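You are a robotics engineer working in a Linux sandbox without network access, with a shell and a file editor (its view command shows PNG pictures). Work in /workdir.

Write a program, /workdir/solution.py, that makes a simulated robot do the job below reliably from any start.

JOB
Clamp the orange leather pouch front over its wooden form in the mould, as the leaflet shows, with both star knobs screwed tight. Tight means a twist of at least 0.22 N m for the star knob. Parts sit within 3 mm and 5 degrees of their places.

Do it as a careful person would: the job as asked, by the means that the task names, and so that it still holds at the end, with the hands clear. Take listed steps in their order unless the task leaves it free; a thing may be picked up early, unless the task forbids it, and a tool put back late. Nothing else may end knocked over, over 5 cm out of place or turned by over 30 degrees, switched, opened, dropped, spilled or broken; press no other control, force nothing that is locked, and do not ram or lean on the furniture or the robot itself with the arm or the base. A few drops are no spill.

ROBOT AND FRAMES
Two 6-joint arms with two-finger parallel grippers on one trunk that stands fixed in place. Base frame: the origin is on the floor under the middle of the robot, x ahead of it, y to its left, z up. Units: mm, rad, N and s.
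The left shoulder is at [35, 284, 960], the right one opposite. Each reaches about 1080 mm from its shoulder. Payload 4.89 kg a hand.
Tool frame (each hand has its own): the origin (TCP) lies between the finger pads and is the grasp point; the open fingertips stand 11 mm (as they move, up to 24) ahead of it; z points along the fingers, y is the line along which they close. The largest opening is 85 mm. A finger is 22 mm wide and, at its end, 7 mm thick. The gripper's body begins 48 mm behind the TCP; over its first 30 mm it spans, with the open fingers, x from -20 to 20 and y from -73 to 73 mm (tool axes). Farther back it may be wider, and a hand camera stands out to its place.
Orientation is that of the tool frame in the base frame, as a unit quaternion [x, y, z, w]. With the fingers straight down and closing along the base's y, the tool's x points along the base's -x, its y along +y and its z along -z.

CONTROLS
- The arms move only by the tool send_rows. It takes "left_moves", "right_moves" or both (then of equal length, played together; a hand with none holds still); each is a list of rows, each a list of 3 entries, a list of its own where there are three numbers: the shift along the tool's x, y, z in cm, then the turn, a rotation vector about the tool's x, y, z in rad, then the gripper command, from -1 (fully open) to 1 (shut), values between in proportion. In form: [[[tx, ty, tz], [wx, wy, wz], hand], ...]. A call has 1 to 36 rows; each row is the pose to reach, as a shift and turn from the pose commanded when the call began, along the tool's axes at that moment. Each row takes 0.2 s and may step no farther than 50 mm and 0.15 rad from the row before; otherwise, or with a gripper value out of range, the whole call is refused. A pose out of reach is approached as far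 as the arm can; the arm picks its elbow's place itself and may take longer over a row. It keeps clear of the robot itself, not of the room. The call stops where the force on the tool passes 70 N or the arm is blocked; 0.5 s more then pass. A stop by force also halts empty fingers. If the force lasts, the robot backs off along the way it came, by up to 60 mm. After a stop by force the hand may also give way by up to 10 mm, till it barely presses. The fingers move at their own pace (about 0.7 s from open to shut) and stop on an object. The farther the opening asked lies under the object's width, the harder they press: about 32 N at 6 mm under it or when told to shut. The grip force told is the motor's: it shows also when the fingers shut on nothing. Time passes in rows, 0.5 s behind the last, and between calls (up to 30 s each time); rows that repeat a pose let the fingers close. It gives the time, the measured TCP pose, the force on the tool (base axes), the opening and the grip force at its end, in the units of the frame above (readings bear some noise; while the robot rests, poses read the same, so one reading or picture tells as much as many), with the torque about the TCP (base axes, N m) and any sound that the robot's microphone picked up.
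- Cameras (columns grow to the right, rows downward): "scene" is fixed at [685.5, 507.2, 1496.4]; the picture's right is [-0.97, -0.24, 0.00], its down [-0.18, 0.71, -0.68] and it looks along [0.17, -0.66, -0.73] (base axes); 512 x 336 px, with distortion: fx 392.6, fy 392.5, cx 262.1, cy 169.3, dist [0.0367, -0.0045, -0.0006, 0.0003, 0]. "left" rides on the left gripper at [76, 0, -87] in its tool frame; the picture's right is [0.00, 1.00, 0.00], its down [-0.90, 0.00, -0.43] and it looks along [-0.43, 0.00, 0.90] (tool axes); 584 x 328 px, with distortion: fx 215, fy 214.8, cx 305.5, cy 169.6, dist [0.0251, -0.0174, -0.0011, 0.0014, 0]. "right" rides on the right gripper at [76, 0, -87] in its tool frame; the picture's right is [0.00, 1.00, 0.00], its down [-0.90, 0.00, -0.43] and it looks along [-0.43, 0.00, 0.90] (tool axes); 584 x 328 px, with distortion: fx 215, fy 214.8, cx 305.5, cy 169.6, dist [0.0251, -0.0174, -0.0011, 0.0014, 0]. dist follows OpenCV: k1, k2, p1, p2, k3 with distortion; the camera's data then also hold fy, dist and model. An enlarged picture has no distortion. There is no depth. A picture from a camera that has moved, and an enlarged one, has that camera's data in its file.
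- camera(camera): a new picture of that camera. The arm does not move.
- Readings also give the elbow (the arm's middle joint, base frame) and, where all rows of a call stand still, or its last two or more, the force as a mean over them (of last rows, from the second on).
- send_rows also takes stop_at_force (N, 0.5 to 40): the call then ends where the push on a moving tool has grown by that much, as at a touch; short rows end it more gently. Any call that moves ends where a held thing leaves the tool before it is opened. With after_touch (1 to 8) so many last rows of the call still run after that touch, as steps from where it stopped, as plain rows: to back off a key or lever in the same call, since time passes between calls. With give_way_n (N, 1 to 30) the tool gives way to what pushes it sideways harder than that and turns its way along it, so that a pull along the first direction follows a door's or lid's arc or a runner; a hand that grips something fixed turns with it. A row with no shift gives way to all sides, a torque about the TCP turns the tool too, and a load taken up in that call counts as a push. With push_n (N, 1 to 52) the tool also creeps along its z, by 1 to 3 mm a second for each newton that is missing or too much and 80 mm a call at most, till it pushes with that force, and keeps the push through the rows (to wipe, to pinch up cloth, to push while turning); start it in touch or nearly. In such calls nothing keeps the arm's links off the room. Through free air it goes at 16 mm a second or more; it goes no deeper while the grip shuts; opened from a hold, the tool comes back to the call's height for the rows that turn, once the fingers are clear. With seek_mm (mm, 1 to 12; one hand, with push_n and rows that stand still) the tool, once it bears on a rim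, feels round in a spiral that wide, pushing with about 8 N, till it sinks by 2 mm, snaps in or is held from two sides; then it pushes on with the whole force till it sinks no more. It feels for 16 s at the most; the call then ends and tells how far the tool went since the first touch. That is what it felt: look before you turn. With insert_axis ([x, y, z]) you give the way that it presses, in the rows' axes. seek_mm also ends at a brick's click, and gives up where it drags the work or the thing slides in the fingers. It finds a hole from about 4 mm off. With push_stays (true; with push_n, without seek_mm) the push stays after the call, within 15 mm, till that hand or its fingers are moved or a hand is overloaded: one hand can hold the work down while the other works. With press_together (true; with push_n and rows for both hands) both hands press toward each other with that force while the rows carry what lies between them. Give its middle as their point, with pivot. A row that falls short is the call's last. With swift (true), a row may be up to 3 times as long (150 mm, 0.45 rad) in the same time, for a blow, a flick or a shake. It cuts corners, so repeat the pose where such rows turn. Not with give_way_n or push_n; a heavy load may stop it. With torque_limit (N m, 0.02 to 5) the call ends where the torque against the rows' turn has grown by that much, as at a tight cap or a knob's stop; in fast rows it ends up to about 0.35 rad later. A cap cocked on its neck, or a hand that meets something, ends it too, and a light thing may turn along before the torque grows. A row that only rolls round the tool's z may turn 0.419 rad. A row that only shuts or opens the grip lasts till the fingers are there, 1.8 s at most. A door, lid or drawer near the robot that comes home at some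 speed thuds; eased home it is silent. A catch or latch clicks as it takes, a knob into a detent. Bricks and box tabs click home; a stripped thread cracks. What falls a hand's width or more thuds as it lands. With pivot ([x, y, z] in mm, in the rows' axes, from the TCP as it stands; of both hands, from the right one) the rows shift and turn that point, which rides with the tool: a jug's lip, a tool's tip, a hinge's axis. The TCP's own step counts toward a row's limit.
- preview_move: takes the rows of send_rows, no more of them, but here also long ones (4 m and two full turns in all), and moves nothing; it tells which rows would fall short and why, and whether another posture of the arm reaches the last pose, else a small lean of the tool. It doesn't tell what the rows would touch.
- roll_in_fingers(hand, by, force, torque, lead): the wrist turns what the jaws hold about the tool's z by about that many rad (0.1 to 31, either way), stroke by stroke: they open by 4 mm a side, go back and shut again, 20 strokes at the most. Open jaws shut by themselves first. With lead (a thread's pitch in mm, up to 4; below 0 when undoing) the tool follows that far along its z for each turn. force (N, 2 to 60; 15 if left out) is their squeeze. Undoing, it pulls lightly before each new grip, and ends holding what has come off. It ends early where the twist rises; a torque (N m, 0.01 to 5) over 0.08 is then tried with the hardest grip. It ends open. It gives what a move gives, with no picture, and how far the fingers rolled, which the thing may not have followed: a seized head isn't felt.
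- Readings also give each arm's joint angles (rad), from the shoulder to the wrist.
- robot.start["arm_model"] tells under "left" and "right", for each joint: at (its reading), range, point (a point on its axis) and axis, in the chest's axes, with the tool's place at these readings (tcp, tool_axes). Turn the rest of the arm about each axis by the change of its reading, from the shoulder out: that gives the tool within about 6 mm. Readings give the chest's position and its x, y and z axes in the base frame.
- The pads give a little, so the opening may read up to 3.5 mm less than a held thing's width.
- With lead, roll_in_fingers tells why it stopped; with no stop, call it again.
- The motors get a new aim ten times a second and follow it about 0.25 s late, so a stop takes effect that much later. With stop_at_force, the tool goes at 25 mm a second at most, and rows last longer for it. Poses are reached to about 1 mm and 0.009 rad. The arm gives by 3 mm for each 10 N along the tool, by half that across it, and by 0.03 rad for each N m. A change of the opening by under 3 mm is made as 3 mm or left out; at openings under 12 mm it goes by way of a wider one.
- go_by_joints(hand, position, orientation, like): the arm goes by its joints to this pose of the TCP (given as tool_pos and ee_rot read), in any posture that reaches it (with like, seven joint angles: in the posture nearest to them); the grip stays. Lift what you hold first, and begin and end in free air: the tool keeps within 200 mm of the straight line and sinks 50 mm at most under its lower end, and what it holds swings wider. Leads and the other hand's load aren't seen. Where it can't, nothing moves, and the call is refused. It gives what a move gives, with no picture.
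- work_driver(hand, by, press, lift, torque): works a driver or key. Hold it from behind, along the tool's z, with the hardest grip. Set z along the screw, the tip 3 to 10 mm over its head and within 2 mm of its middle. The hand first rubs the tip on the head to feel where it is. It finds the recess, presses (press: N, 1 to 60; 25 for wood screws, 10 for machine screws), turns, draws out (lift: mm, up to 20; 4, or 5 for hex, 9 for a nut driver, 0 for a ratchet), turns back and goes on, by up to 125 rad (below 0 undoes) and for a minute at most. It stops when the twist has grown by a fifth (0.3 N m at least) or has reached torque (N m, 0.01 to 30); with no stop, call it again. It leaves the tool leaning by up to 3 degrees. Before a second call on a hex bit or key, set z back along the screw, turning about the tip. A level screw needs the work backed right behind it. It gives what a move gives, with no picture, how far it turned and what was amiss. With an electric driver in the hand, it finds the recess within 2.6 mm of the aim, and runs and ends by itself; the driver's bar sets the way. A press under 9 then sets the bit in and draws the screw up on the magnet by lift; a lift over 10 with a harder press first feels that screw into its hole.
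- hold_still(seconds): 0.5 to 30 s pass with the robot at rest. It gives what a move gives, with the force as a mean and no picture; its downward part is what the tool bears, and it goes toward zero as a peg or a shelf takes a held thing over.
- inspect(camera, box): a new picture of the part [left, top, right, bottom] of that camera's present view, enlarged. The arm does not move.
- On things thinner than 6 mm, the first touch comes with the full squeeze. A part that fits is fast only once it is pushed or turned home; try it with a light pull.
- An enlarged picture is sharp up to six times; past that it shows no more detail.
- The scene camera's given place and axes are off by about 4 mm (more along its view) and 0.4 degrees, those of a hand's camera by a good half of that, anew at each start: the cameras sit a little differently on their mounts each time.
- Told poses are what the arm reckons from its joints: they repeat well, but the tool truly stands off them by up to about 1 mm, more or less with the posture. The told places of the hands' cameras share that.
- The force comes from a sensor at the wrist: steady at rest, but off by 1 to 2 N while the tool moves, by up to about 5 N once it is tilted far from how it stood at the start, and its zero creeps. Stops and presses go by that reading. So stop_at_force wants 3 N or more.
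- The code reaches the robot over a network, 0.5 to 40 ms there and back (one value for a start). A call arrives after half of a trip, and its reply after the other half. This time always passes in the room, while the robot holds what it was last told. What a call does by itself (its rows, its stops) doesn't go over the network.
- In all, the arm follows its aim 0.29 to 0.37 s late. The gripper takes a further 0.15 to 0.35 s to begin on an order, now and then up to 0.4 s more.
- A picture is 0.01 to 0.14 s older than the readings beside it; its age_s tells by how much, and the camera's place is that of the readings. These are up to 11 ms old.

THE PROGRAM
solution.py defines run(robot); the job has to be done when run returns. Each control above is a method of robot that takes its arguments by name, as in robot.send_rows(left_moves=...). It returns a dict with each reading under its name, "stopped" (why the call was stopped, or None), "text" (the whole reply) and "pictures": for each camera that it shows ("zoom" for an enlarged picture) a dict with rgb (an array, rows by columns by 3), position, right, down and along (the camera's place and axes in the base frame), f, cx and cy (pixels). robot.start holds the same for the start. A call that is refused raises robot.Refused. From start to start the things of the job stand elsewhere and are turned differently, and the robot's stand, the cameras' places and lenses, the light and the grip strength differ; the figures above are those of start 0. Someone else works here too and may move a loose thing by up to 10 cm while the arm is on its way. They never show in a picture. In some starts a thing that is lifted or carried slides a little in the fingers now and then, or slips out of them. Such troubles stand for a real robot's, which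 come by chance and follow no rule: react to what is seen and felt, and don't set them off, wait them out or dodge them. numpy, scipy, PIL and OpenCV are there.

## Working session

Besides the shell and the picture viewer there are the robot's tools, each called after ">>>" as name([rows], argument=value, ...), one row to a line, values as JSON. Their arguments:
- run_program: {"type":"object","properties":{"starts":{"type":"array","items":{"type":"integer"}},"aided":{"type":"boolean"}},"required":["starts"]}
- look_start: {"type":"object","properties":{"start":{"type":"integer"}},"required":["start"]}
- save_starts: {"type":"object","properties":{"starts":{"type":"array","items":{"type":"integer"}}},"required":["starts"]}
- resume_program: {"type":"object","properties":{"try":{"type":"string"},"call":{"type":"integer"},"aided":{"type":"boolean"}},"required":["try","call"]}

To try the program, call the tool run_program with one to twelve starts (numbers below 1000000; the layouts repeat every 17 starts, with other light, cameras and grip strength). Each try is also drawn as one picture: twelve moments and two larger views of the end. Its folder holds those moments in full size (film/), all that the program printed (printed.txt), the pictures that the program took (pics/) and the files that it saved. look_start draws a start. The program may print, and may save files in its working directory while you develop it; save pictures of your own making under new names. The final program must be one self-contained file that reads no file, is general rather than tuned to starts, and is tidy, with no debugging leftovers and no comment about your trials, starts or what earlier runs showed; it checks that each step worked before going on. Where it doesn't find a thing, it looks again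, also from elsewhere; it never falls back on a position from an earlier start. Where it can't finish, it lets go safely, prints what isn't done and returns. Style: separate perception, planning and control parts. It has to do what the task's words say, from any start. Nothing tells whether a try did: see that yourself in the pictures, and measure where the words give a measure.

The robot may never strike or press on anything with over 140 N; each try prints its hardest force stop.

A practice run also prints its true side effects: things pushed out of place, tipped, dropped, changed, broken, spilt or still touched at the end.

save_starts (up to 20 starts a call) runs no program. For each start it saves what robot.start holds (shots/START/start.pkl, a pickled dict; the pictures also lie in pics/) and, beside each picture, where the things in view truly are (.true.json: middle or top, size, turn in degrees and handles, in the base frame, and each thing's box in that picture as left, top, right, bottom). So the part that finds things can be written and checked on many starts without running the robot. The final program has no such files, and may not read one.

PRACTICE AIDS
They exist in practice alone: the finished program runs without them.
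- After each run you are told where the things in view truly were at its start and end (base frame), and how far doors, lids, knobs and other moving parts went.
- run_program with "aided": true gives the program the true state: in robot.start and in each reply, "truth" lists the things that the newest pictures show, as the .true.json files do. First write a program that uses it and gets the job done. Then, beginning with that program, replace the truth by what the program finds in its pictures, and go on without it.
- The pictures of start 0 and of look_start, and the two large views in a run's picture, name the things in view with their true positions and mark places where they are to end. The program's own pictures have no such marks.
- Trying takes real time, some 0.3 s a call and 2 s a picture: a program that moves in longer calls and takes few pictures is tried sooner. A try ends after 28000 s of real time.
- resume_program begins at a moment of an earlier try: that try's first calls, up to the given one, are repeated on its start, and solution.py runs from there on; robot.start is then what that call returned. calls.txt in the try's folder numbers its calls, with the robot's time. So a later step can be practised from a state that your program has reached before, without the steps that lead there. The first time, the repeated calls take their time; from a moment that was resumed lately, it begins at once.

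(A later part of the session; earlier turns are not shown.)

```bash
cd /workdir; ls; cat build.sh; wc -l src/*; cat src/5_job.py
```

```text
__pycache__
build.sh
dev
keep
pics
runs
shots
solution.py
src
start0
#!/bin/bash
# usage: build.sh            -> final program
#        build.sh dev [x.py] -> with the development harness (and an optional experiment)
cd /workdir
cat src/[1-5]_*.py > solution.py
if [ "$1" = dev ]; then cat dev/harness.py $2 >> solution.py; fi
python3 -m py_compile solution.py && echo built $(wc -l < solution.py) lines
  427 src/1_parts.py
  388 src/2_perception.py
  285 src/3_planning.py
  133 src/4_control.py
  524 src/5_job.py
 1757 total


# ======================================================================================
# What lies where
# ======================================================================================

PART_COUNTS = {FRAME: 1, POUCH: 1, FORM: 1, KNOB: 2}
TRAVEL_HEIGHT = 115.0  # of the TCP over the mat while the hand is empty
CARRY_MARGIN = 16.0    # how far a carried part passes over the highest thing on the mat


@dataclass(eq=False)
class Thing:
    part: Part
    pose: np.ndarray


class Scene:
    """What has been seen of the mat, the mould and the parts."""

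    def __init__(self):
        self.mat_z = self.mat = self.bare = self.base = None
        self.loose = []    # things that lie about
        self.mounted = []  # parts that sit in the mould, from the bottom up
        self.knobs = {}    # for each stud with a knob on it, the knob's pose on the base

    def unmounted(self):
        return [part for part in SEATS if part not in self.mounted]

    def missing(self, part):
        in_mould = len(self.knobs) if part is KNOB else self.mounted.count(part)
        return PART_COUNTS[part] - in_mould - sum(thing.part is part for thing in self.loose)

    def is_complete(self):
        return not any(self.missing(part) for part in PART_COUNTS)

    def things(self, base, without=None):
        """All that is on the base or lies about, as (part, pose) pairs, with the base at this pose."""
        on_base = [*((STUD, stud) for stud in STUDS), *((part, SEATS[part]) for part in self.mounted),
                   *((KNOB, pose) for pose in self.knobs.values())]
        loose = [(thing.part, thing.pose) for thing in self.loose if thing is not without]
        return [(part, base @ pose) for part, pose in on_base] + loose

    def obstacles(self, without):
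        (x, y), heading = far_edge(self.mat)
        fixed = [(LEAFLET, level(x, y, self.mat_z, heading)), (BASE, self.base), (PINS, self.base)]
        return fixed + self.things(self.base, without)

    def carry_z(self, without=None):
        return CARRY_MARGIN + max(height_range(*thing)[1] for thing in self.things(self.base, without))

    def travel_z(self):
        return max(self.mat_z + TRAVEL_HEIGHT, self.carry_z() + 25)

    def is_known(self, part, pose):
        middle = apply(pose, part.middle)
        return any(other is part and np.linalg.norm(apply(there, part.middle) - middle) < 20
                   for other, there in self.things(self.base))

    def is_on_mould(self, thing):
        return lies_on_base(thing.part, thing.pose, self.base)

    def record(self, part, pose):
        """Note a part that has been seen: on a stud, in its seat or loose."""
        on_base = inverse(self.base) @ pose
        studs = [k for k, stud in enumerate(STUDS) if sits_on_stud(on_base, stud)]
        if part is KNOB and FRAME in self.mounted and studs:
            self.knobs[studs[0]] = levelled(on_base)
        elif part in self.unmounted()[:1] and sits_in_seat(part, pose, self.base):
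            self.mounted.append(part)
        else:
            self.loose.append(Thing(part, pose))

    def locate_mould(self, view, guesses, span=6.0):
        """Measure the mould near one of the guesses; tells whether that worked.

        Once the frame hides the base, the mould is known by the frame.
        """
        framed = FRAME in self.mounted
        part, seat = (FRAME, SEATS[FRAME]) if framed else (BASE, shift())
        for reach, freedom in ((span, LYING_FLAT), (2.5, LYING_ANYHOW if framed else LYING_FLAT)):
            covers = upper_solids(self.things(guesses[0]), guesses[0] @ seat, part)
            hidden = view.gripper | view.mask(covers, margin=reach / 2 + 0.5)
            fit = best_fit(view, part, [guess @ seat for guess in guesses], freedom, hidden, reach)
            guesses = [fit.pose @ inverse(seat)]
        x, y, z = guesses[0][:3, 3]
        if not is_convincing(view, part, fit, hidden) or (self.base is not None and abs(z - self.mat_z) > 8):
            return False
        if not framed:
            self.mat_z = z
        self.base = level(x, y, self.mat_z, yaw_of(fit.pose))
        return True


# ======================================================================================
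# The job
# ======================================================================================

HOVER_HEIGHT = 54.0    # of a part's underside over the mat before it goes into the mould
THREAD_HEIGHT = 39.5   # of a knob's underside over the mat: below this it is on the thread,
CLAMP_HEIGHT = 36.5    # below this it can bear on the frame,
SNUG_HEIGHT = 34.6     # and here it is just short of pressing on it
TIGHTENING_TORQUE = 0.35  # N m; 0.22 counts as tight
LIGHT_SQUEEZE, FIRM_SQUEEZE = 15.0, 40.0  # N
MAX_SETBACKS = 40


@dataclass
class Load:
    """A part in a hand."""

    arm: Arm
    part: Part
    width: float
    held: np.ndarray    # its pose in the tool frame
    origin: np.ndarray  # where it lay

    @property
    def pose(self):
        return self.arm.pose @ self.held


class Job:
    """Takes the leaflet's steps in their order, and each afresh where it goes wrong."""

    def __init__(self, robot):
        self.mishaps = (Setback, robot.Refused)
        self.arms = {side: Arm(robot, side) for side in OTHER_SIDE}
        self.scene = Scene()
        self.load = None
        self.tried = Counter()  # how often each way of handling a part has been tried in the present step
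        # One knob tightened alone would rock the frame up at its other end: (stud, whether to tighten).
        self.screwing = [(0, False), (1, True), (0, True), (1, True)]

    # ---- getting about ----

    def rise(self, arm):
        if self.scene.base is not None:
            arm.rise_to(self.scene.travel_z())

    def travel(self, arm, goal):
        self.rise(arm)
        arm.open_wide()
        arm.move(arm.reach.nearest(goal), speed=220.0, turn_speed=0.65)

    def go_over(self, arm, tool, extra_height=0.0):
        behind = tool @ shift(z=-50)
        self.travel(arm, raised(behind, max(self.scene.travel_z() + extra_height - behind[2, 3], 0.0)))

    def park(self, arm):
        goal = station(arm.side, *PARKING)
        if distance(arm.aim, goal) > 10:
            self.travel(arm, goal)

    def take_arm(self, side):
        self.park(self.arms[OTHER_SIDE[side]])
        return self.arms[side]

    # ---- looking ----

    def survey(self):
        """Look over the mat from one vantage after another till the mould and all parts are found."""
        scene, mould_found = self.scene, False
        scene.loose = []
        for vantage in VANTAGES:
            for arm in sorted(self.arms.values(), key=lambda arm: abs(arm.aim[1, 3])):
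                self.travel(arm, station(arm.side, *vantage))
                arm.calibrate()
            views = {arm: arm.picture() for arm in self.arms.values()}
            if scene.base is None:
                scene.mat_z = find_mat_height(*views.values())
                scene.mat = mat_outline(bare_mat(views.values(), scene.mat_z))
            if scene.mat is not None and not mould_found:
                mould_found = any(self.find_mould(arm, view) for arm, view in views.items())
            if scene.base is not None:
                scene.bare = bare_mat(views.values(), scene.mat_z)
                for part in filter(scene.missing, PART_COUNTS):
                    self.find_part(views, part)
                if scene.is_complete() and (mould_found or any(map(scene.is_on_mould, scene.loose))):
                    return
        if scene.base is None:
            raise Setback("the mould base is not to be seen")

    def find_part(self, views, part):
        """Search the views for the missing parts of one kind."""
        scene = self.scene
        sightings = [(100 * rank + flat_distance(guess, arm.pose), arm, guess) for arm, view in views.items()
                     for rank, guess in enumerate(spot(view, part, scene.mat_z, scene.mat, beyond=110)[:6])]
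        for _, arm, guess in sorted(sightings, key=lambda sighting: sighting[0]):
            if scene.missing(part) and not scene.is_known(part, guess):
                pose = measure_lying(arm.picture_of(part, guess), part, guess, scene.mat_z)
                if pose is not None and not scene.is_known(part, pose):
                    scene.record(part, pose)

    def find_mould(self, arm, view):
        """Search the view for the mould; tells whether it was found."""
        scene = self.scene
        part, seat, ignore = BASE, shift(), (WOOD, LEATHER)
        if FRAME in scene.mounted:
            part, seat, ignore = FRAME, SEATS[FRAME], (DARK,)
        for guess in spot(view, part, scene.mat_z + seat[2, 3], scene.mat, beyond=0, ignore=ignore)[:3]:
            guesses = turned_variants(BASE, guess @ inverse(seat))
            if scene.base is not None:
                guesses = [min(guesses, key=lambda pose: angle_between(pose, scene.base))]
            if scene.locate_mould(arm.picture_of(BASE, guesses[0]), guesses, span=9):
                return True
        return False

    def look_at_mould(self, arm, tool):
        """Measure the mould afresh from over this tool pose, and make sure of the part on top."""
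        scene, before = self.scene, self.scene.base
        self.go_over(arm, tool, extra_height=20)
        view = arm.picture_of(BASE, before)
        found = scene.locate_mould(view, [before] if scene.mounted else turned_variants(BASE, before))
        if not found and not self.find_mould(arm, arm.picture()):
            self.survey()
        if not found or angle_between(scene.base, before) > 0.1:
            raise Setback("the mould is no longer where it was")
        if scene.mounted and FRAME not in scene.mounted:
            self.confirm_seat(view, scene.mounted.pop())

    def confirm_seat(self, view, part):
        scene = self.scene
        pose = measure_lying(view, part, scene.base @ SEATS[part], scene.mat_z, support=0.6)
        if pose is not None:
            scene.record(part, pose)
        if part not in scene.mounted:
            raise Setback(f"the {part.name} does not sit in its place")

    def look_at_thing(self, arm, thing):
        """Measure a loose thing afresh, and search round about if it has gone from its place."""
        part, before = thing.part, thing.pose
        pose = measure_lying(arm.picture_of(part, before), part, before, self.scene.mat_z)
        if pose is None:
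            self.scene.loose.remove(thing)
            self.find_part({arm: arm.picture()}, part)
            raise Setback(f"the {part.name} is no longer where it was")
        thing.pose = nearest_alike(part, pose, before)
        leeway = 4 if self.scene.is_on_mould(thing) else 12
        if distance(thing.pose, before) > leeway or angle_between(thing.pose, before) > 0.15:
            raise Setback(f"the {part.name} lies otherwise than it did")

    def see_in_hand(self, arm, part, expected):
        held = measure_held(arm.picture_of(part, arm.pose @ expected), part, expected)
        if held is None:
            raise Setback(f"the {part.name} is not to be seen in the fingers")
        return held

    # ---- carrying ----

    def choose(self, part, seats):
        """A loose part of this kind and its next transfer. What lies on the mould is put aside first."""
        scene, plans = self.scene, []
        things = [thing for thing in scene.loose if thing.part is part]
        if not things:
            raise Setback(f"the {part.name} is not to be seen")
        reaches = {side: arm.reach for side, arm in self.arms.items()}
        in_the_way = list(filter(scene.is_on_mould, things))
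        for thing in in_the_way or things:
            obstacles, carry_z = scene.obstacles(thing), scene.carry_z(thing)
            planner = Planner(reaches, obstacles, scene.bare, scene.mat_z, carry_z, self.tried)
            if transfer := planner.next_transfer(part, thing.pose, seats, least_stops=1 if in_the_way else 0):
                plans.append((thing, transfer))
        if not plans:
            scene.loose = [thing for thing in scene.loose if thing.part is not part]
            raise Setback(f"the {part.name} is out of reach")
        return min(plans, key=lambda plan: (not plan[1].into_mould, plan[1].cost))

    def reach_round(self, arm, part, tool, width):
        """Bring the open fingers down round a part that has just been measured."""
        arm.set_opening(width + JAW_MARGIN)
        arm.move(raised(tool, 32), speed=80.0)
        if arm.feel_towards(tool, force=8):
            if distance(arm.pose, tool) > 4:
                raise Setback(f"the fingers met something on the way down to the {part.name}")
            arm.move(raised(arm.aim, 1.5))

    def pick_up(self, arm, thing, grip):
        part = thing.part
        self.go_over(arm, thing.pose @ grip.pose)
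        self.look_at_thing(arm, thing)
        self.reach_round(arm, part, thing.pose @ grip.pose, grip.width)
        pose = arm.pose @ self.see_in_hand(arm, part, inverse(arm.pose) @ thing.pose)
        error = (pose @ grip.pose)[:3, 3] - arm.pose[:3, 3]
        if np.linalg.norm(error) > 9:
            raise Setback(f"the {part.name} is not between the fingers")
        if np.linalg.norm(error) > 2.5:
            arm.feel_towards(shift(*error) @ arm.aim, force=8)
        arm.set_opening(0)
        if not arm.holds(grip.width):
            raise Setback(f"the fingers did not get hold of the {part.name}")
        self.scene.loose.remove(thing)
        self.load = Load(arm, part, grip.width, inverse(arm.pose) @ pose, pose)
        if self.scene.is_on_mould(thing):
            self.ease_off_mould()
        self.lift()
        self.check_load()

    def ease_off_mould(self):
        """Raise the load gently, its lower end first, so that it does not bind on a stud."""
        load, arm = self.load, self.load.arm
        righted = righting(load.part, load.pose, 0.1) @ arm.aim
        if arm.feel_towards(righted, force=9) or arm.feel_towards(raised(righted, 30), force=9):
            self.set_down()
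            raise Setback(f"the {load.part.name} is caught on the mould")

    def check_load(self):
        load = self.load
        if not load.arm.holds(load.width):
            raise Setback(f"the {load.part.name} slipped in the fingers")
        load.held = self.see_in_hand(load.arm, load.part, load.held)

    def lift(self):
        load = self.load
        load.arm.rise_to(load.arm.aim[2, 3] + self.scene.carry_z() - height_range(load.part, load.pose)[0])

    def carry_over(self, goal):
        """Carry the load till it hangs over goal, clear of all that lies about."""
        load = self.load
        self.lift()
        load.arm.move(load.arm.reach.nearest(resting(load.part, goal, self.scene.carry_z()) @ inverse(load.held)))

    def let_go(self, margin=JAW_MARGIN):
        arm, self.load = self.load.arm, None
        arm.set_opening(arm.opening + margin + 1)

    def set_down(self):
        """Lower the load straight down till it bears on something, and let go of it."""
        load = self.load
        height = height_range(load.part, load.pose)[0] - self.scene.mat_z
        load.arm.feel_towards(raised(load.arm.aim, -height - MAT_THICKNESS - 6), force=5)
        self.scene.loose.append(Thing(load.part, load.pose))
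        self.let_go()
        self.rise(load.arm)

    def fetch(self, part, seats):
        """Pick a part up for one of the seats, after any stops on the mat that it needs; gives that seat."""
        scene = self.scene
        for _ in range(5):
            thing, transfer = self.choose(part, [scene.base @ seat for seat in seats])
            arm, grip = self.take_arm(transfer.side), transfer.grip
            self.tried[arm.side, grip] += 1
            if transfer.into_mould:
                seat = inverse(scene.base) @ transfer.goal
                self.look_at_mould(arm, transfer.goal @ grip.pose)
                self.pick_up(arm, thing, grip)
                return seat
            self.pick_up(arm, thing, grip)
            self.carry_over(transfer.goal)
            self.check_load()
            self.carry_over(transfer.goal)
            self.set_down()
        raise Setback(f"the {part.name} comes no nearer to the mould")

    # ---- assembling ----

    def lower_into_mould(self, seat, home, deep_enough):
        """Lower the load onto its seat till its underside is at height home or it bears on something.

        It has found its way in once it is below deep_enough; both heights count from the mat.
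        """
        load, arm = self.load, self.load.arm

        def tool_at(height):
            return raised(self.scene.base @ seat, height - seat[2, 3]) @ inverse(load.held)

        def is_in():
            return load.pose[2, 3] - self.scene.mat_z <= deep_enough

        for _ in range(2):
            arm.move(tool_at(HOVER_HEIGHT + 4), speed=60.0)
            self.check_load()
            arm.move(tool_at(HOVER_HEIGHT - 2), speed=60.0)
            arm.feel_towards(tool_at(home), force=6)
            if not is_in():
                arm.seek_down(force=10, radius=4)
            if is_in():
                return
            arm.rise_to(tool_at(HOVER_HEIGHT + 4)[2, 3])
        raise Setback(f"the {load.part.name} did not go in")

    def mount(self, part):
        seat = self.fetch(part, [SEATS[part]])
        arm = self.load.arm
        self.carry_over(self.scene.base @ seat)
        if part is FRAME:
            # The inner finger has no room beside the pouch, so the frame slides down its studs by itself.
            self.lower_into_mould(seat, home=STUD_TOP - 5, deep_enough=STUD_TOP - 2.5)
            self.let_go(margin=6)
        else:
            self.lower_into_mould(seat, home=BASE_TOP - 3, deep_enough=BASE_TOP + 4)
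            self.let_go()
        self.go_over(arm, arm.aim, extra_height=20)
        self.confirm_seat(arm.picture_of(part, self.scene.base @ seat), part)

    def aim_at_stud(self, seat):
        """The knob's seat, set right by where its stud stands; the frame has some play on the studs."""
        load, arm, base = self.load, self.load.arm, self.scene.base
        aside = shift(*(-19 * (base @ seat @ inverse(load.held))[:3, 0]))
        self.carry_over(aside @ base @ seat)
        arm.move(aside @ raised(base @ seat, HOVER_HEIGHT + 2 - seat[2, 3]) @ inverse(load.held), speed=60.0)
        guess = base @ shift(*seat[:2, 3])
        stud = measure_stud(arm.picture_of(STUD, guess, margin=8.0), guess, placed(KNOB, load.pose))
        if stud is None:
            raise Setback("the stud is not where it should be")
        return shift(*(inverse(guess) @ stud)[:2, 3]) @ seat

    def set_knob(self, stud):
        seat = self.fetch(KNOB, [STUDS[stud] @ level(0, 0, KNOB_SEAT, k * math.pi / 6) for k in range(12)])
        self.lower_into_mould(self.aim_at_stud(seat), home=KNOB_SEAT, deep_enough=STUD_TOP - 3)
        self.scene.knobs[stud] = levelled(inverse(self.scene.base) @ self.load.pose)
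        self.let_go()

    def go_to_knob(self, stud):
        """Have a hand stand open round the knob on this stud; gives its arm."""
        scene = self.scene
        tools = {arm: knob_grasp(scene.base @ scene.knobs[stud], arm.aim) for arm in self.arms.values()}
        for arm, tool in tools.items():
            if distance(arm.aim, tool) < 20:
                return arm
        arm = self.take_arm(min(tools, key=lambda arm: arm.reach.posture(tools[arm]).stretch).side)
        self.look_at_mould(arm, tools[arm])
        guess = scene.base @ scene.knobs.pop(stud)
        pose = measure_lying(arm.picture_of(KNOB, guess), KNOB, guess, scene.mat_z)
        if pose is not None:
            scene.record(KNOB, pose)
        if stud not in scene.knobs:
            raise Setback("the star knob is not on its stud")
        self.reach_round(arm, KNOB, knob_grasp(scene.base @ scene.knobs[stud], arm.aim), KNOB.grip_width)
        return arm

    def centre_on_knob(self, arm, stud):
        """Bring the open hand in line with the knob between its fingers; gives the knob's height."""
        scene = self.scene
        expected = scene.base @ scene.knobs[stud]
        held = measure_turned_knob(arm.picture_of(KNOB, expected), inverse(arm.pose) @ expected)
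        if held is None:
            raise Setback("the star knob is not to be seen in the fingers")
        pose = levelled(arm.pose @ held @ shift(z=KNOB_HEAD)) @ shift(z=-KNOB_HEAD)
        scene.knobs[stud] = inverse(scene.base) @ pose
        goal = knob_grasp(pose, arm.aim)
        if flat_distance(arm.pose, goal) > 0.9 or distance(arm.pose, goal) > 2 or angle_between(arm.pose, goal) > 0.025:
            arm.move(goal, speed=60.0)
        return pose[2, 3] - scene.mat_z

    def screw_knob(self, stud, tighten):
        """Run a knob down its stud till it is snug, or screw it tight."""
        scene, arm = self.scene, self.go_to_knob(stud)
        height, tight = self.centre_on_knob(arm, stud), False
        for _ in range(7):
            is_down, is_snug = height < CLAMP_HEIGHT, height < SNUG_HEIGHT + 1
            if tight and not is_down:
                arm.screw(-THREAD_PITCH, FIRM_SQUEEZE, TIGHTENING_TORQUE)
                raise Setback("the star knob jams before it is down")
            if tight or (is_snug and not tighten):
                self.screwing.pop(0)
                return
            if is_down and tighten:
                tight = arm.screw(2 * THREAD_PITCH, FIRM_SQUEEZE, TIGHTENING_TORQUE)
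            else:
                tight = arm.screw(height - SNUG_HEIGHT, LIGHT_SQUEEZE, TIGHTENING_TORQUE)
            before, height = height, self.centre_on_knob(arm, stud)
            if not tight and height > max(THREAD_HEIGHT, before - 1):
                scene.loose.append(Thing(KNOB, scene.base @ scene.knobs.pop(stud)))
                raise Setback("the star knob does not take its thread")
        raise Setback("the star knob does not get tight")

    # ---- the whole ----

    def next_step(self):
        if self.scene.unmounted():
            return partial(self.mount, self.scene.unmounted()[0])
        if not self.screwing:
            return None
        stud, tighten = self.screwing[0]
        return partial(self.screw_knob, stud, tighten) if stud in self.scene.knobs else partial(self.set_knob, stud)

    def clear_hands(self):
        """Leave both hands open, empty and clear of the work; a part in a hand goes back to where it lay."""
        if load := self.load:
            load.arm.set_opening(0)
            if load.arm.grips_something():
                with contextlib.suppress(*self.mishaps):
                    self.carry_over(load.origin)
            if load.arm.grips_something():
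                self.set_down()
            self.load = None
        for arm in self.arms.values():
            if arm.jaws > 0.99:
                arm.set_opening(arm.opening + 10)
            self.rise(arm)

    def carry_out(self):
        for _ in range(MAX_SETBACKS):
            try:
                self.clear_hands()
                if not self.scene.is_complete():
                    self.survey()
                while step := self.next_step():
                    step()
                    self.tried.clear()
                return
            except self.mishaps as setback:
                print(f"Setback: {setback}.")

    def withdraw(self):
        for step in (self.clear_hands, *(partial(self.park, arm) for arm in self.arms.values())):
            with contextlib.suppress(*self.mishaps):
                step()

    def undone(self):
        loose_knobs = len({stud for stud, _ in self.screwing})
        return ([f"the {part.name} is not in the mould" for part in self.scene.unmounted()]
                + [f"{loose_knobs} of the 2 star knobs not screwed tight"] * bool(loose_knobs))


def run(robot):
    job = Job(robot)
    job.carry_out()
    job.withdraw()
    if job.undone():
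        print(f"Not done: {'; '.join(job.undone())}.")
    else:
        print("Done: the pouch front is clamped over its form and both star knobs are tight.")
```

```bash
cd /workdir; cat src/1_parts.py; cat dev/exp_twist.py
```

```text
"""Clamp a moulded leather pouch front over its wooden form, as the leaflet shows.

The form goes onto the two pins of the mould base, the pouch front over the form, the clamp
frame onto the two studs, and a star knob is screwed tight on each stud.

Lengths are in mm and angles in rad; a pose is a 4 x 4 matrix in the robot's base frame.
"""
import contextlib
import itertools
import math
from collections import Counter, namedtuple
from dataclasses import dataclass, field, replace
from functools import cache, cached_property, partial

import cv2
import numpy as np
from scipy.spatial import ConvexHull
from scipy.spatial.transform import Rotation

# ======================================================================================
# Geometry
# ======================================================================================


def make_pose(position, rotation):
    pose = np.eye(4)
    pose[:3, :3], pose[:3, 3] = rotation, position
    return pose


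def shift(x=0.0, y=0.0, z=0.0):
    return make_pose((x, y, z), np.eye(3))


def turn(x=0.0, y=0.0, z=0.0):
    """The pose turned by a rotation vector."""
    return make_pose(0.0, cv2.Rodrigues(np.array([x, y, z], float))[0])


def level(x, y, z, yaw):
    return shift(x, y, z) @ turn(z=yaw)


def inverse(pose):
    return make_pose(-pose[:3, :3].T @ pose[:3, 3], pose[:3, :3].T)


def apply(pose, points):
    return np.asarray(points, float) @ pose[:3, :3].T + pose[:3, 3]


def raised(pose, height):
    return shift(z=height) @ pose


def levelled(pose):
    return level(*pose[:3, 3], yaw_of(pose))


def yaw_of(pose):
    return math.atan2(pose[1, 0], pose[0, 0])


def tilt_of(pose):
    return math.acos(np.clip(pose[2, 2], -1.0, 1.0))


def rotation_of(pose):
    return Rotation.from_matrix(pose[:3, :3]).as_rotvec()


def distance(a, b):
    return float(np.linalg.norm(a[:3, 3] - b[:3, 3]))


def flat_distance(a, b):
    return float(np.linalg.norm(a[:2, 3] - b[:2, 3]))


def angle_between(a, b):
    return float(np.linalg.norm(rotation_of(inverse(a) @ b)))


def unit(vectors):
    return vectors / (np.linalg.norm(vectors, axis=-1, keepdims=True) + 1e-12)


def wrap(angle):
    return (angle + math.pi) % math.tau - math.pi


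HALF_TURN = turn(z=math.pi)
POINTING_DOWN = turn(y=math.pi)

# ======================================================================================
# Shapes of the parts and of the gripper
#
# A part's own frame lies in the middle of its underside, with x towards its round end.
# ======================================================================================

HIDDEN, OTHER, MAT, METAL, WOOD, LEATHER, DARK = range(7)

MAT_THICKNESS = 12.0
BASE_TOP = 18.0
FRAME_SEAT = 21.0
KNOB_SEAT = 33.5
KNOB_HEAD = 20.0
BOSS_WIDTH = 18.2
PIN_TOP = 34.0
PIN_XS = (24.0, -28.0)
STUD_TOP = 47.0
STUD_X = 88.0
THREAD_PITCH = 1.25
FULL_OPENING = 85.0


def rounded_outline(length, width, back_radius, front_radius, spacing=3.0):
    """Points and outward normals round a rectangle with rounded corners."""
    radii = (front_radius, back_radius, back_radius, front_radius)
    signs = ((1, 1), (-1, 1), (-1, -1), (1, -1))
    centres = [np.multiply(s, (length / 2 - r, width / 2 - r)) for s, r in zip(signs, radii)]
    points, normals = [], []

    def steps(extent):
        count = round(extent / spacing)
        return (np.arange(count) + 0.5) / max(count, 1)

    for k, radius in enumerate(radii):
        for angle in (k + steps(radius * math.pi / 2)) * math.pi / 2:
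            normals.append(np.array([math.cos(angle), math.sin(angle)]))
            points.append(centres[k] + radius * normals[-1])
        normal = np.array([math.cos((k + 1) * math.pi / 2), math.sin((k + 1) * math.pi / 2)])
        first, last = centres[k] + radius * normal, centres[(k + 1) % 4] + radii[(k + 1) % 4] * normal
        for share in steps(np.linalg.norm(last - first)):
            points.append(first + share * (last - first))
            normals.append(normal)
    return np.array(points), np.array(normals)


def circle_outline(x, diameter, count=20):
    angles = np.arange(count) * math.tau / count
    normals = np.c_[np.cos(angles), np.sin(angles)]
    return (x, 0.0) + normals * diameter / 2, normals


def star_outline(radius, depth, lobes=6, count=72):
    angles = np.arange(count) * math.tau / count
    outward, along = np.c_[np.cos(angles), np.sin(angles)], np.c_[-np.sin(angles), np.cos(angles)]
    radii = (radius - depth * np.cos(lobes * angles))[:, None]
    slopes = (depth * lobes * np.sin(lobes * angles))[:, None]
    return radii * outward, unit(radii * outward - slopes * along)


def extruded(outline, profile):
    """Corner points of a solid whose outline is set out by profile: (offset, height) pairs."""
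    points, normals = outline
    return np.vstack([np.c_[points + offset * normals, np.full(len(points), z)] for offset, z in profile])


def block(xs, ys, zs):
    return np.array(list(itertools.product(xs, ys, zs)), float)


class Rim:
    """An edge that a camera sees: the outermost line of a wall that runs round an outline."""

    def __init__(self, outline, profile, printed=False, underside=False):
        self.points, self.normals = outline
        self.profile = np.array(profile, float)
        self.printed = printed
        self.facing = -1 if underside else 1

    def seen_from(self, eye):
        """Points and tangents of the edge for an eye at this place in the part's frame."""
        offsets, heights = self.profile.T
        if self.facing * unit(eye - (0, 0, heights[-1]))[2] < 0.2:
            return np.empty((0, 3)), np.empty((0, 3))
        outward = ((self.points - eye[:2]) * self.normals).sum(1)[:, None] + offsets
        outermost = np.argmax(outward / np.maximum(eye[2] - heights, 1.0), axis=1)
        points = np.c_[self.points + self.normals * offsets[outermost, None], heights[outermost]]
        return points, np.c_[-self.normals[:, 1], self.normals[:, 0], np.zeros(len(points))]


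class Ridges:
    """Straight edges, each given by its two ends, that look alike from every place."""

    printed = False

    def __init__(self, segments, spacing=1.5):
        runs = [np.linspace(a, b, max(6, round(math.dist(a, b) / spacing))) for a, b in segments]
        self.points = np.vstack(runs)
        self.tangents = np.vstack([np.tile(unit(run[-1] - run[0]), (len(run), 1)) for run in runs])

    def seen_from(self, eye):
        return self.points, self.tangents


class Silhouette:
    """The outline, from any side, of a compact body; it is given by points on its surface round a hub."""

    printed = False
    SECTORS = 72

    def __init__(self, surface, hub):
        self.surface, self.hub = surface, np.array(hub, float)

    def seen_from(self, eye):
        sight, rays = unit(self.hub - eye), self.surface - eye
        across = unit(np.cross(sight, np.eye(3)[np.abs(sight).argmin()]))
        flat = (rays @ across + 1j * (rays @ np.cross(sight, across))) / (rays @ sight)
        sectors = np.floor(np.angle(flat) / math.tau * self.SECTORS)
        order = np.lexsort((np.abs(flat), sectors))
        points = self.surface[order[np.r_[np.diff(sectors[order]) != 0, True]]]
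        return points, unit(np.roll(points, -1, axis=0) - np.roll(points, 1, axis=0))


class Post:
    """The outline of an upright round rod with a chamfered top."""

    printed = False

    def __init__(self, radius, bottom, top):
        self.radius, self.heights = radius, np.linspace(bottom, top - 1, 10)
        self.top = Rim(circle_outline(0, 2 * radius, 40), [(0, top - 1), (-1, top)])

    def seen_from(self, eye):
        towards = unit(eye[:2])
        points, tangents = self.top.seen_from(eye)
        far = self.top.normals @ towards < 0
        sides = [(*(sign * self.radius * towards[::-1] * (1, -1)), z) for sign in (1, -1) for z in self.heights]
        return np.vstack([points[far], sides]), np.vstack([tangents[far], np.tile((0, 0, 1), (len(sides), 1))])


@dataclass(eq=False)
class Part:
    name: str
    colour: int
    rims: list              # the edges that the cameras measure
    solids: list            # corner points of the convex pieces that it is made of
    symmetry: int = 1       # how many times it looks the same in a full turn
    grip_width: float = 0.0
    tip_height: float = 0.0  # of the fingertips over its underside while it is held
    grip_places: list = field(default_factory=list)  # (x, y, cost) of the middle of the fingers

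    @cached_property
    def corners(self):
        points = np.vstack(self.solids)
        return points[ConvexHull(points).vertices]

    @cached_property
    def faces(self):
        return [np.unique(ConvexHull(solid).equations.round(4), axis=0) for solid in self.solids]

    @cached_property
    def size(self):
        return np.ptp(self.corners, axis=0)

    @cached_property
    def middle(self):
        return (self.corners.min(0) + self.corners.max(0)) / 2


def _base():
    return Part("mould base", METAL,
                rims=[Rim(rounded_outline(220, 110.1, 0.1, 0.1, 5), [(0, BASE_TOP - 0.8)]),
                      Rim(rounded_outline(101.6, 47.5, 7.9, 23.75, 2.5), [(0, BASE_TOP)], printed=True)],
                solids=[block((-110, 110), (-55, 55), (0, BASE_TOP))])


def _stud():
    return Part("stud", METAL, rims=[Post(4, STUD_TOP - 9, STUD_TOP)],
                solids=[extruded(circle_outline(0, 8, 8), [(0, BASE_TOP), (0, STUD_TOP)])])


def _pins():
    """The room that the fingers leave to the two pins for the form."""
    return Part("pins", METAL, rims=[],
                solids=[extruded(circle_outline(x, 11, 8), [(0, BASE_TOP), (0, PIN_TOP)]) for x in PIN_XS])


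def _form():
    outline, profile = rounded_outline(100, 46, 7.2, 23), [(0, 0), (-1.6, 18.6), (-5.8, 24)]
    holes = [circle_outline(x, diameter) for x, diameter in zip(PIN_XS, (6.6, 8.6))]
    return Part("form", WOOD,
                rims=[Rim(outline, profile), *(Rim(hole, [(0, 24)]) for hole in holes)],
                solids=[extruded(rounded_outline(100, 46, 7.2, 23, 6), profile)],
                grip_width=45, tip_height=5.5, grip_places=[(0, 0, 0), (-15, 0, 0.6), (12, 0, 0.6)])


def _pouch():
    flange, dome = [(0, 0), (0, 2.4)], [(-12.4, 2.4), (-14.2, 19.5), (-16.8, 23.2), (-20.6, 27.8)]
    coarse = rounded_outline(132.2, 78.2, 23.4, 39.1, 7)
    return Part("pouch front", LEATHER,
                rims=[Rim(rounded_outline(132.2, 78.2, 23.4, 39.1), flange[1:] + dome[1:])],
                solids=[extruded(coarse, flange), extruded(coarse, dome)],
                grip_width=53, tip_height=6.5, grip_places=[(0, 0, 0), (-18, 0, 0.6), (14, 0, 0.6)])


def _frame():
    top, thick = [(0, 12)], (0, 12)
    fillets = [np.array([(x, side * y, z) for x, y in ((55, 28), (39, 28), (55, 12)) for z in thick], float)
               for side in (1, -1)]
    return Part("clamp frame", WOOD,
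                rims=[Rim(rounded_outline(210, 100, 6.3, 6.3, 4), top),
                      Rim(rounded_outline(110.1, 56.2, 12.3, 28.1), top),
                      Rim(circle_outline(STUD_X, 9.4), top), Rim(circle_outline(-STUD_X, 9.4), top)],
                solids=[block((-105, 105), (28, 50), thick), block((-105, 105), (-50, -28), thick),
                        block((55, 105), (-50, 50), thick), block((-105, -55), (-50, 50), thick), *fillets],
                grip_width=22, tip_height=1.5,
                grip_places=[(x, y, cost) for x, cost in ((0, 0), (-28, 1.0)) for y in (39, -39)])


def _knob():
    head = extruded(star_outline(17.9, 1.5, count=216), [*((0, z) for z in range(14, 23)), (-0.9, 24.1), (-3.1, 25)])
    boss = extruded(circle_outline(0, BOSS_WIDTH, 108), [(0, z) for z in range(14)])
    return Part("star knob", DARK,
                rims=[Silhouette(np.vstack([head, boss]), hub=(0, 0, 16)), Rim(circle_outline(0, 8.5, 14), [(0, 25)]),
                      Rim(circle_outline(0, 8.3, 12), [(0, 0)], underside=True),
                      Rim(circle_outline(0, BOSS_WIDTH), [(0, 0)], underside=True)],
                solids=[extruded(circle_outline(0, 37.6, 18), [(0, 14), (0, 23), (-2, 25)]),
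                        extruded(circle_outline(0, BOSS_WIDTH, 12), [(0, 0), (0, 14)])],
                symmetry=6, grip_width=37, tip_height=13, grip_places=[(0, 0, 0)])


def _leaflet():
    """The room that the leaflet's stand may take up; x leads away from the mat's far edge."""
    wedge = [(x, y, z) for y in (-370, 370) for x, z in ((22, -MAT_THICKNESS), (156, 253), (230, -MAT_THICKNESS))]
    return Part("leaflet", OTHER, rims=[], solids=[np.array(wedge, float)])


def _open_pads():
    """Edges of the two finger pads, fully open, in the tool frame."""
    edges = [((11, 49.3, -22), (11, 49.3, 2)), ((11, 44.15, -22), (11, 44.15, 2)),
             ((-11, 42.7, -18), (-11, 42.7, 2)), ((10.5, 44.8, 8), (10.5, 48.3, 8)),
             ((11, 45, -26.95), (11, 48.5, -26.95)), ((-4, 42.6, 10.4), (4, 42.6, 10.4))]
    both = [np.multiply(edge, (1, side, 1)) for edge in edges for side in (1, -1)]
    return Part("finger pads", DARK, rims=[Ridges(both)], solids=[block((-11, 11), (-50, 50), (-27, 11))])


BASE, STUD, FORM, POUCH, FRAME, KNOB = _base(), _stud(), _form(), _pouch(), _frame(), _knob()
PINS, LEAFLET, OPEN_PADS = _pins(), _leaflet(), _open_pads()
STUDS = (shift(x=STUD_X), shift(x=-STUD_X))
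SEATS = {FORM: shift(z=BASE_TOP), POUCH: shift(z=BASE_TOP), FRAME: shift(z=FRAME_SEAT)}


def tip_reach(opening):
    """How far the fingertips stand ahead of the TCP: they swing on links 56.8 mm long."""
    return math.sqrt(56.8 ** 2 - (opening / 2 - 5.44) ** 2) - 32.03


def finger_solids(opening):
    """Convex pieces of both fingers and the palm in the tool frame, from the tips back."""
    y, z = opening / 2, tip_reach(opening)
    sections = [(11, [(y, z), (y + 7.5, z), (y, z - 39), (y + 7.5, z - 39)]),
                (8, [(y + 5, z - 11), (y + 12, z - 13), (y + 15, z - 40), (y + 5, z - 40)]),
                (14, [(y + 3, z - 38), (y + 17, z - 37), (y + 28, z - 49), (y + 28, z - 58), (y, z - 58)]),
                (20, [(y + 1, z - 50), (y + 14, z - 50), (6, -85), (20, -85)]),
                (10, [(y + 20, z - 46), (y + 31, z - 47), (y + 37, z - 57), (45, -90), (20, -90)]),
                (30, [(0, -56), (34, -56), (0, -80), (34, -80)])]
    return [np.array([(x, side * y, z) for y, z in section for x in (half, -half)], float)
            for half, section in sections for side in (1, -1)]


def hand_solids(opening):
    """Convex pieces of the whole hand in the tool frame: fingers, palm, wrist and camera."""
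    wrist, camera = block((-58, 45), (-45, 45), (-290, -80)), block((30, 105), (-25, 25), (-125, -68))
    return [*finger_solids(opening), wrist, camera]


def placed(part, pose):
    """The part's convex pieces at this pose."""
    return [apply(pose, solid) for solid in part.solids]


def height_range(part, pose):
    heights = apply(pose, part.corners)[:, 2]
    return heights.min(), heights.max()


def resting(part, pose, floor):
    """The pose, raised or lowered till the part rests on a level floor."""
    return raised(pose, floor - height_range(part, pose)[0])


def righting(part, pose, angle):
    """The motion that lessens the part's tilt by up to angle, its low end going straight up and no point down."""
    low = part.corners[apply(pose, part.corners)[:, 2].argmin()]
    pivot = shift(*apply(pose, (*low[:2], part.middle[2])))
    motion = pivot @ turn(*unit(np.cross(pose[:3, 2], (0, 0, 1))) * min(tilt_of(pose), angle)) @ inverse(pivot)
    return raised(motion, (apply(pose, part.corners) - apply(motion @ pose, part.corners))[:, 2].max())


def is_toppled(part, pose):
    return part is KNOB and tilt_of(pose) > 0.5


def footprint(part, pose):
    return cv2.convexHull(apply(pose, part.corners)[:, :2].astype(np.float32))


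def lies_on_base(part, pose, base):
    overlap, _ = cv2.intersectConvexConvex(footprint(part, pose), footprint(BASE, base))
    return overlap > 300


def sits_in_seat(part, pose, base):
    off = inverse(base @ SEATS[part]) @ pose
    heights = apply(off, block((-0.5, 0.5), (-0.5, 0.5), (0,)) * part.size)[:, 2]
    return np.linalg.norm(off[:2, 3]) < 4.5 and abs(yaw_of(off)) < 0.05 and -7 < heights.min() <= heights.max() < 4


def sits_on_stud(pose, stud):
    off = inverse(stud) @ pose
    return np.linalg.norm(off[:2, 3]) < 4 and KNOB_SEAT - 3 < off[2, 3] < STUD_TOP - 3 and tilt_of(off) < 0.15


def upper_solids(things, pose, part):
    """The pieces of things, (part, pose) pairs, as far as they stand above the top of the part at pose."""
    top = height_range(part, pose)[1]
    solids = [solid for other, there in things if other is not part for solid in placed(other, there)]
    return [np.c_[solid[:, :2], np.maximum(solid[:, 2], top)] for solid in solids if solid[:, 2].max() > top + 1]


def nearest_alike(part, pose, reference):
    """Of the poses in which the part looks as it does at pose, the one nearest to the reference."""
    alike = [pose @ turn(z=k * math.tau / part.symmetry) for k in range(part.symmetry)]
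    return min(alike, key=lambda other: angle_between(other, reference))

_carry = Job.carry_out
def _twist(self):
    _carry(self)
    self.withdraw()
    for arm in self.arms.values():
        self.robot_hold(arm)
    for stud in (0, 1):
        arm = self.go_to_knob(stud)
        knob = self.scene.base @ self.scene.knobs[stud]
        have = yaw_of(arm.aim @ inverse(POINTING_DOWN))
        d = (yaw_of(knob) - have + math.pi / 6) % (math.pi / 3) - math.pi / 6
        arm.move(arm.aim @ turn(z=-d))
        self.centre_on_knob(arm, stud); self.centre_on_knob(arm, stud)
        zero = arm.torque[2]
        arm.set_opening(0)
        def yaw():
            exp = self.scene.base @ self.scene.knobs[stud]
            v = arm.picture_of(KNOB, exp)
            f = best_fit(v, KNOB, [exp], ON_STUD, v.gripper, span=4)
            self.scene.knobs[stud] = inverse(self.scene.base) @ levelled(f.pose)
            return np.degrees(yaw_of(f.pose))
        y0 = yaw(); out = []
        for k in range(14):
            arm._send([arm.aim @ turn(z=0.02)] * 3)
            t = abs(arm.torque[2] - zero); dy = y0 - yaw()
            out.append('%.2f/%.1f' % (t, dy))
            if dy > 4 or t > 0.55: break
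        print('TWIST stud', stud, 'gap', arm.opening, 'N m/deg:', ' '.join(out))
        arm.set_opening(55)
Job.robot_hold = lambda self, arm: arm._read(arm.robot.hold_still(seconds=15))
Job.carry_out = _twist
```

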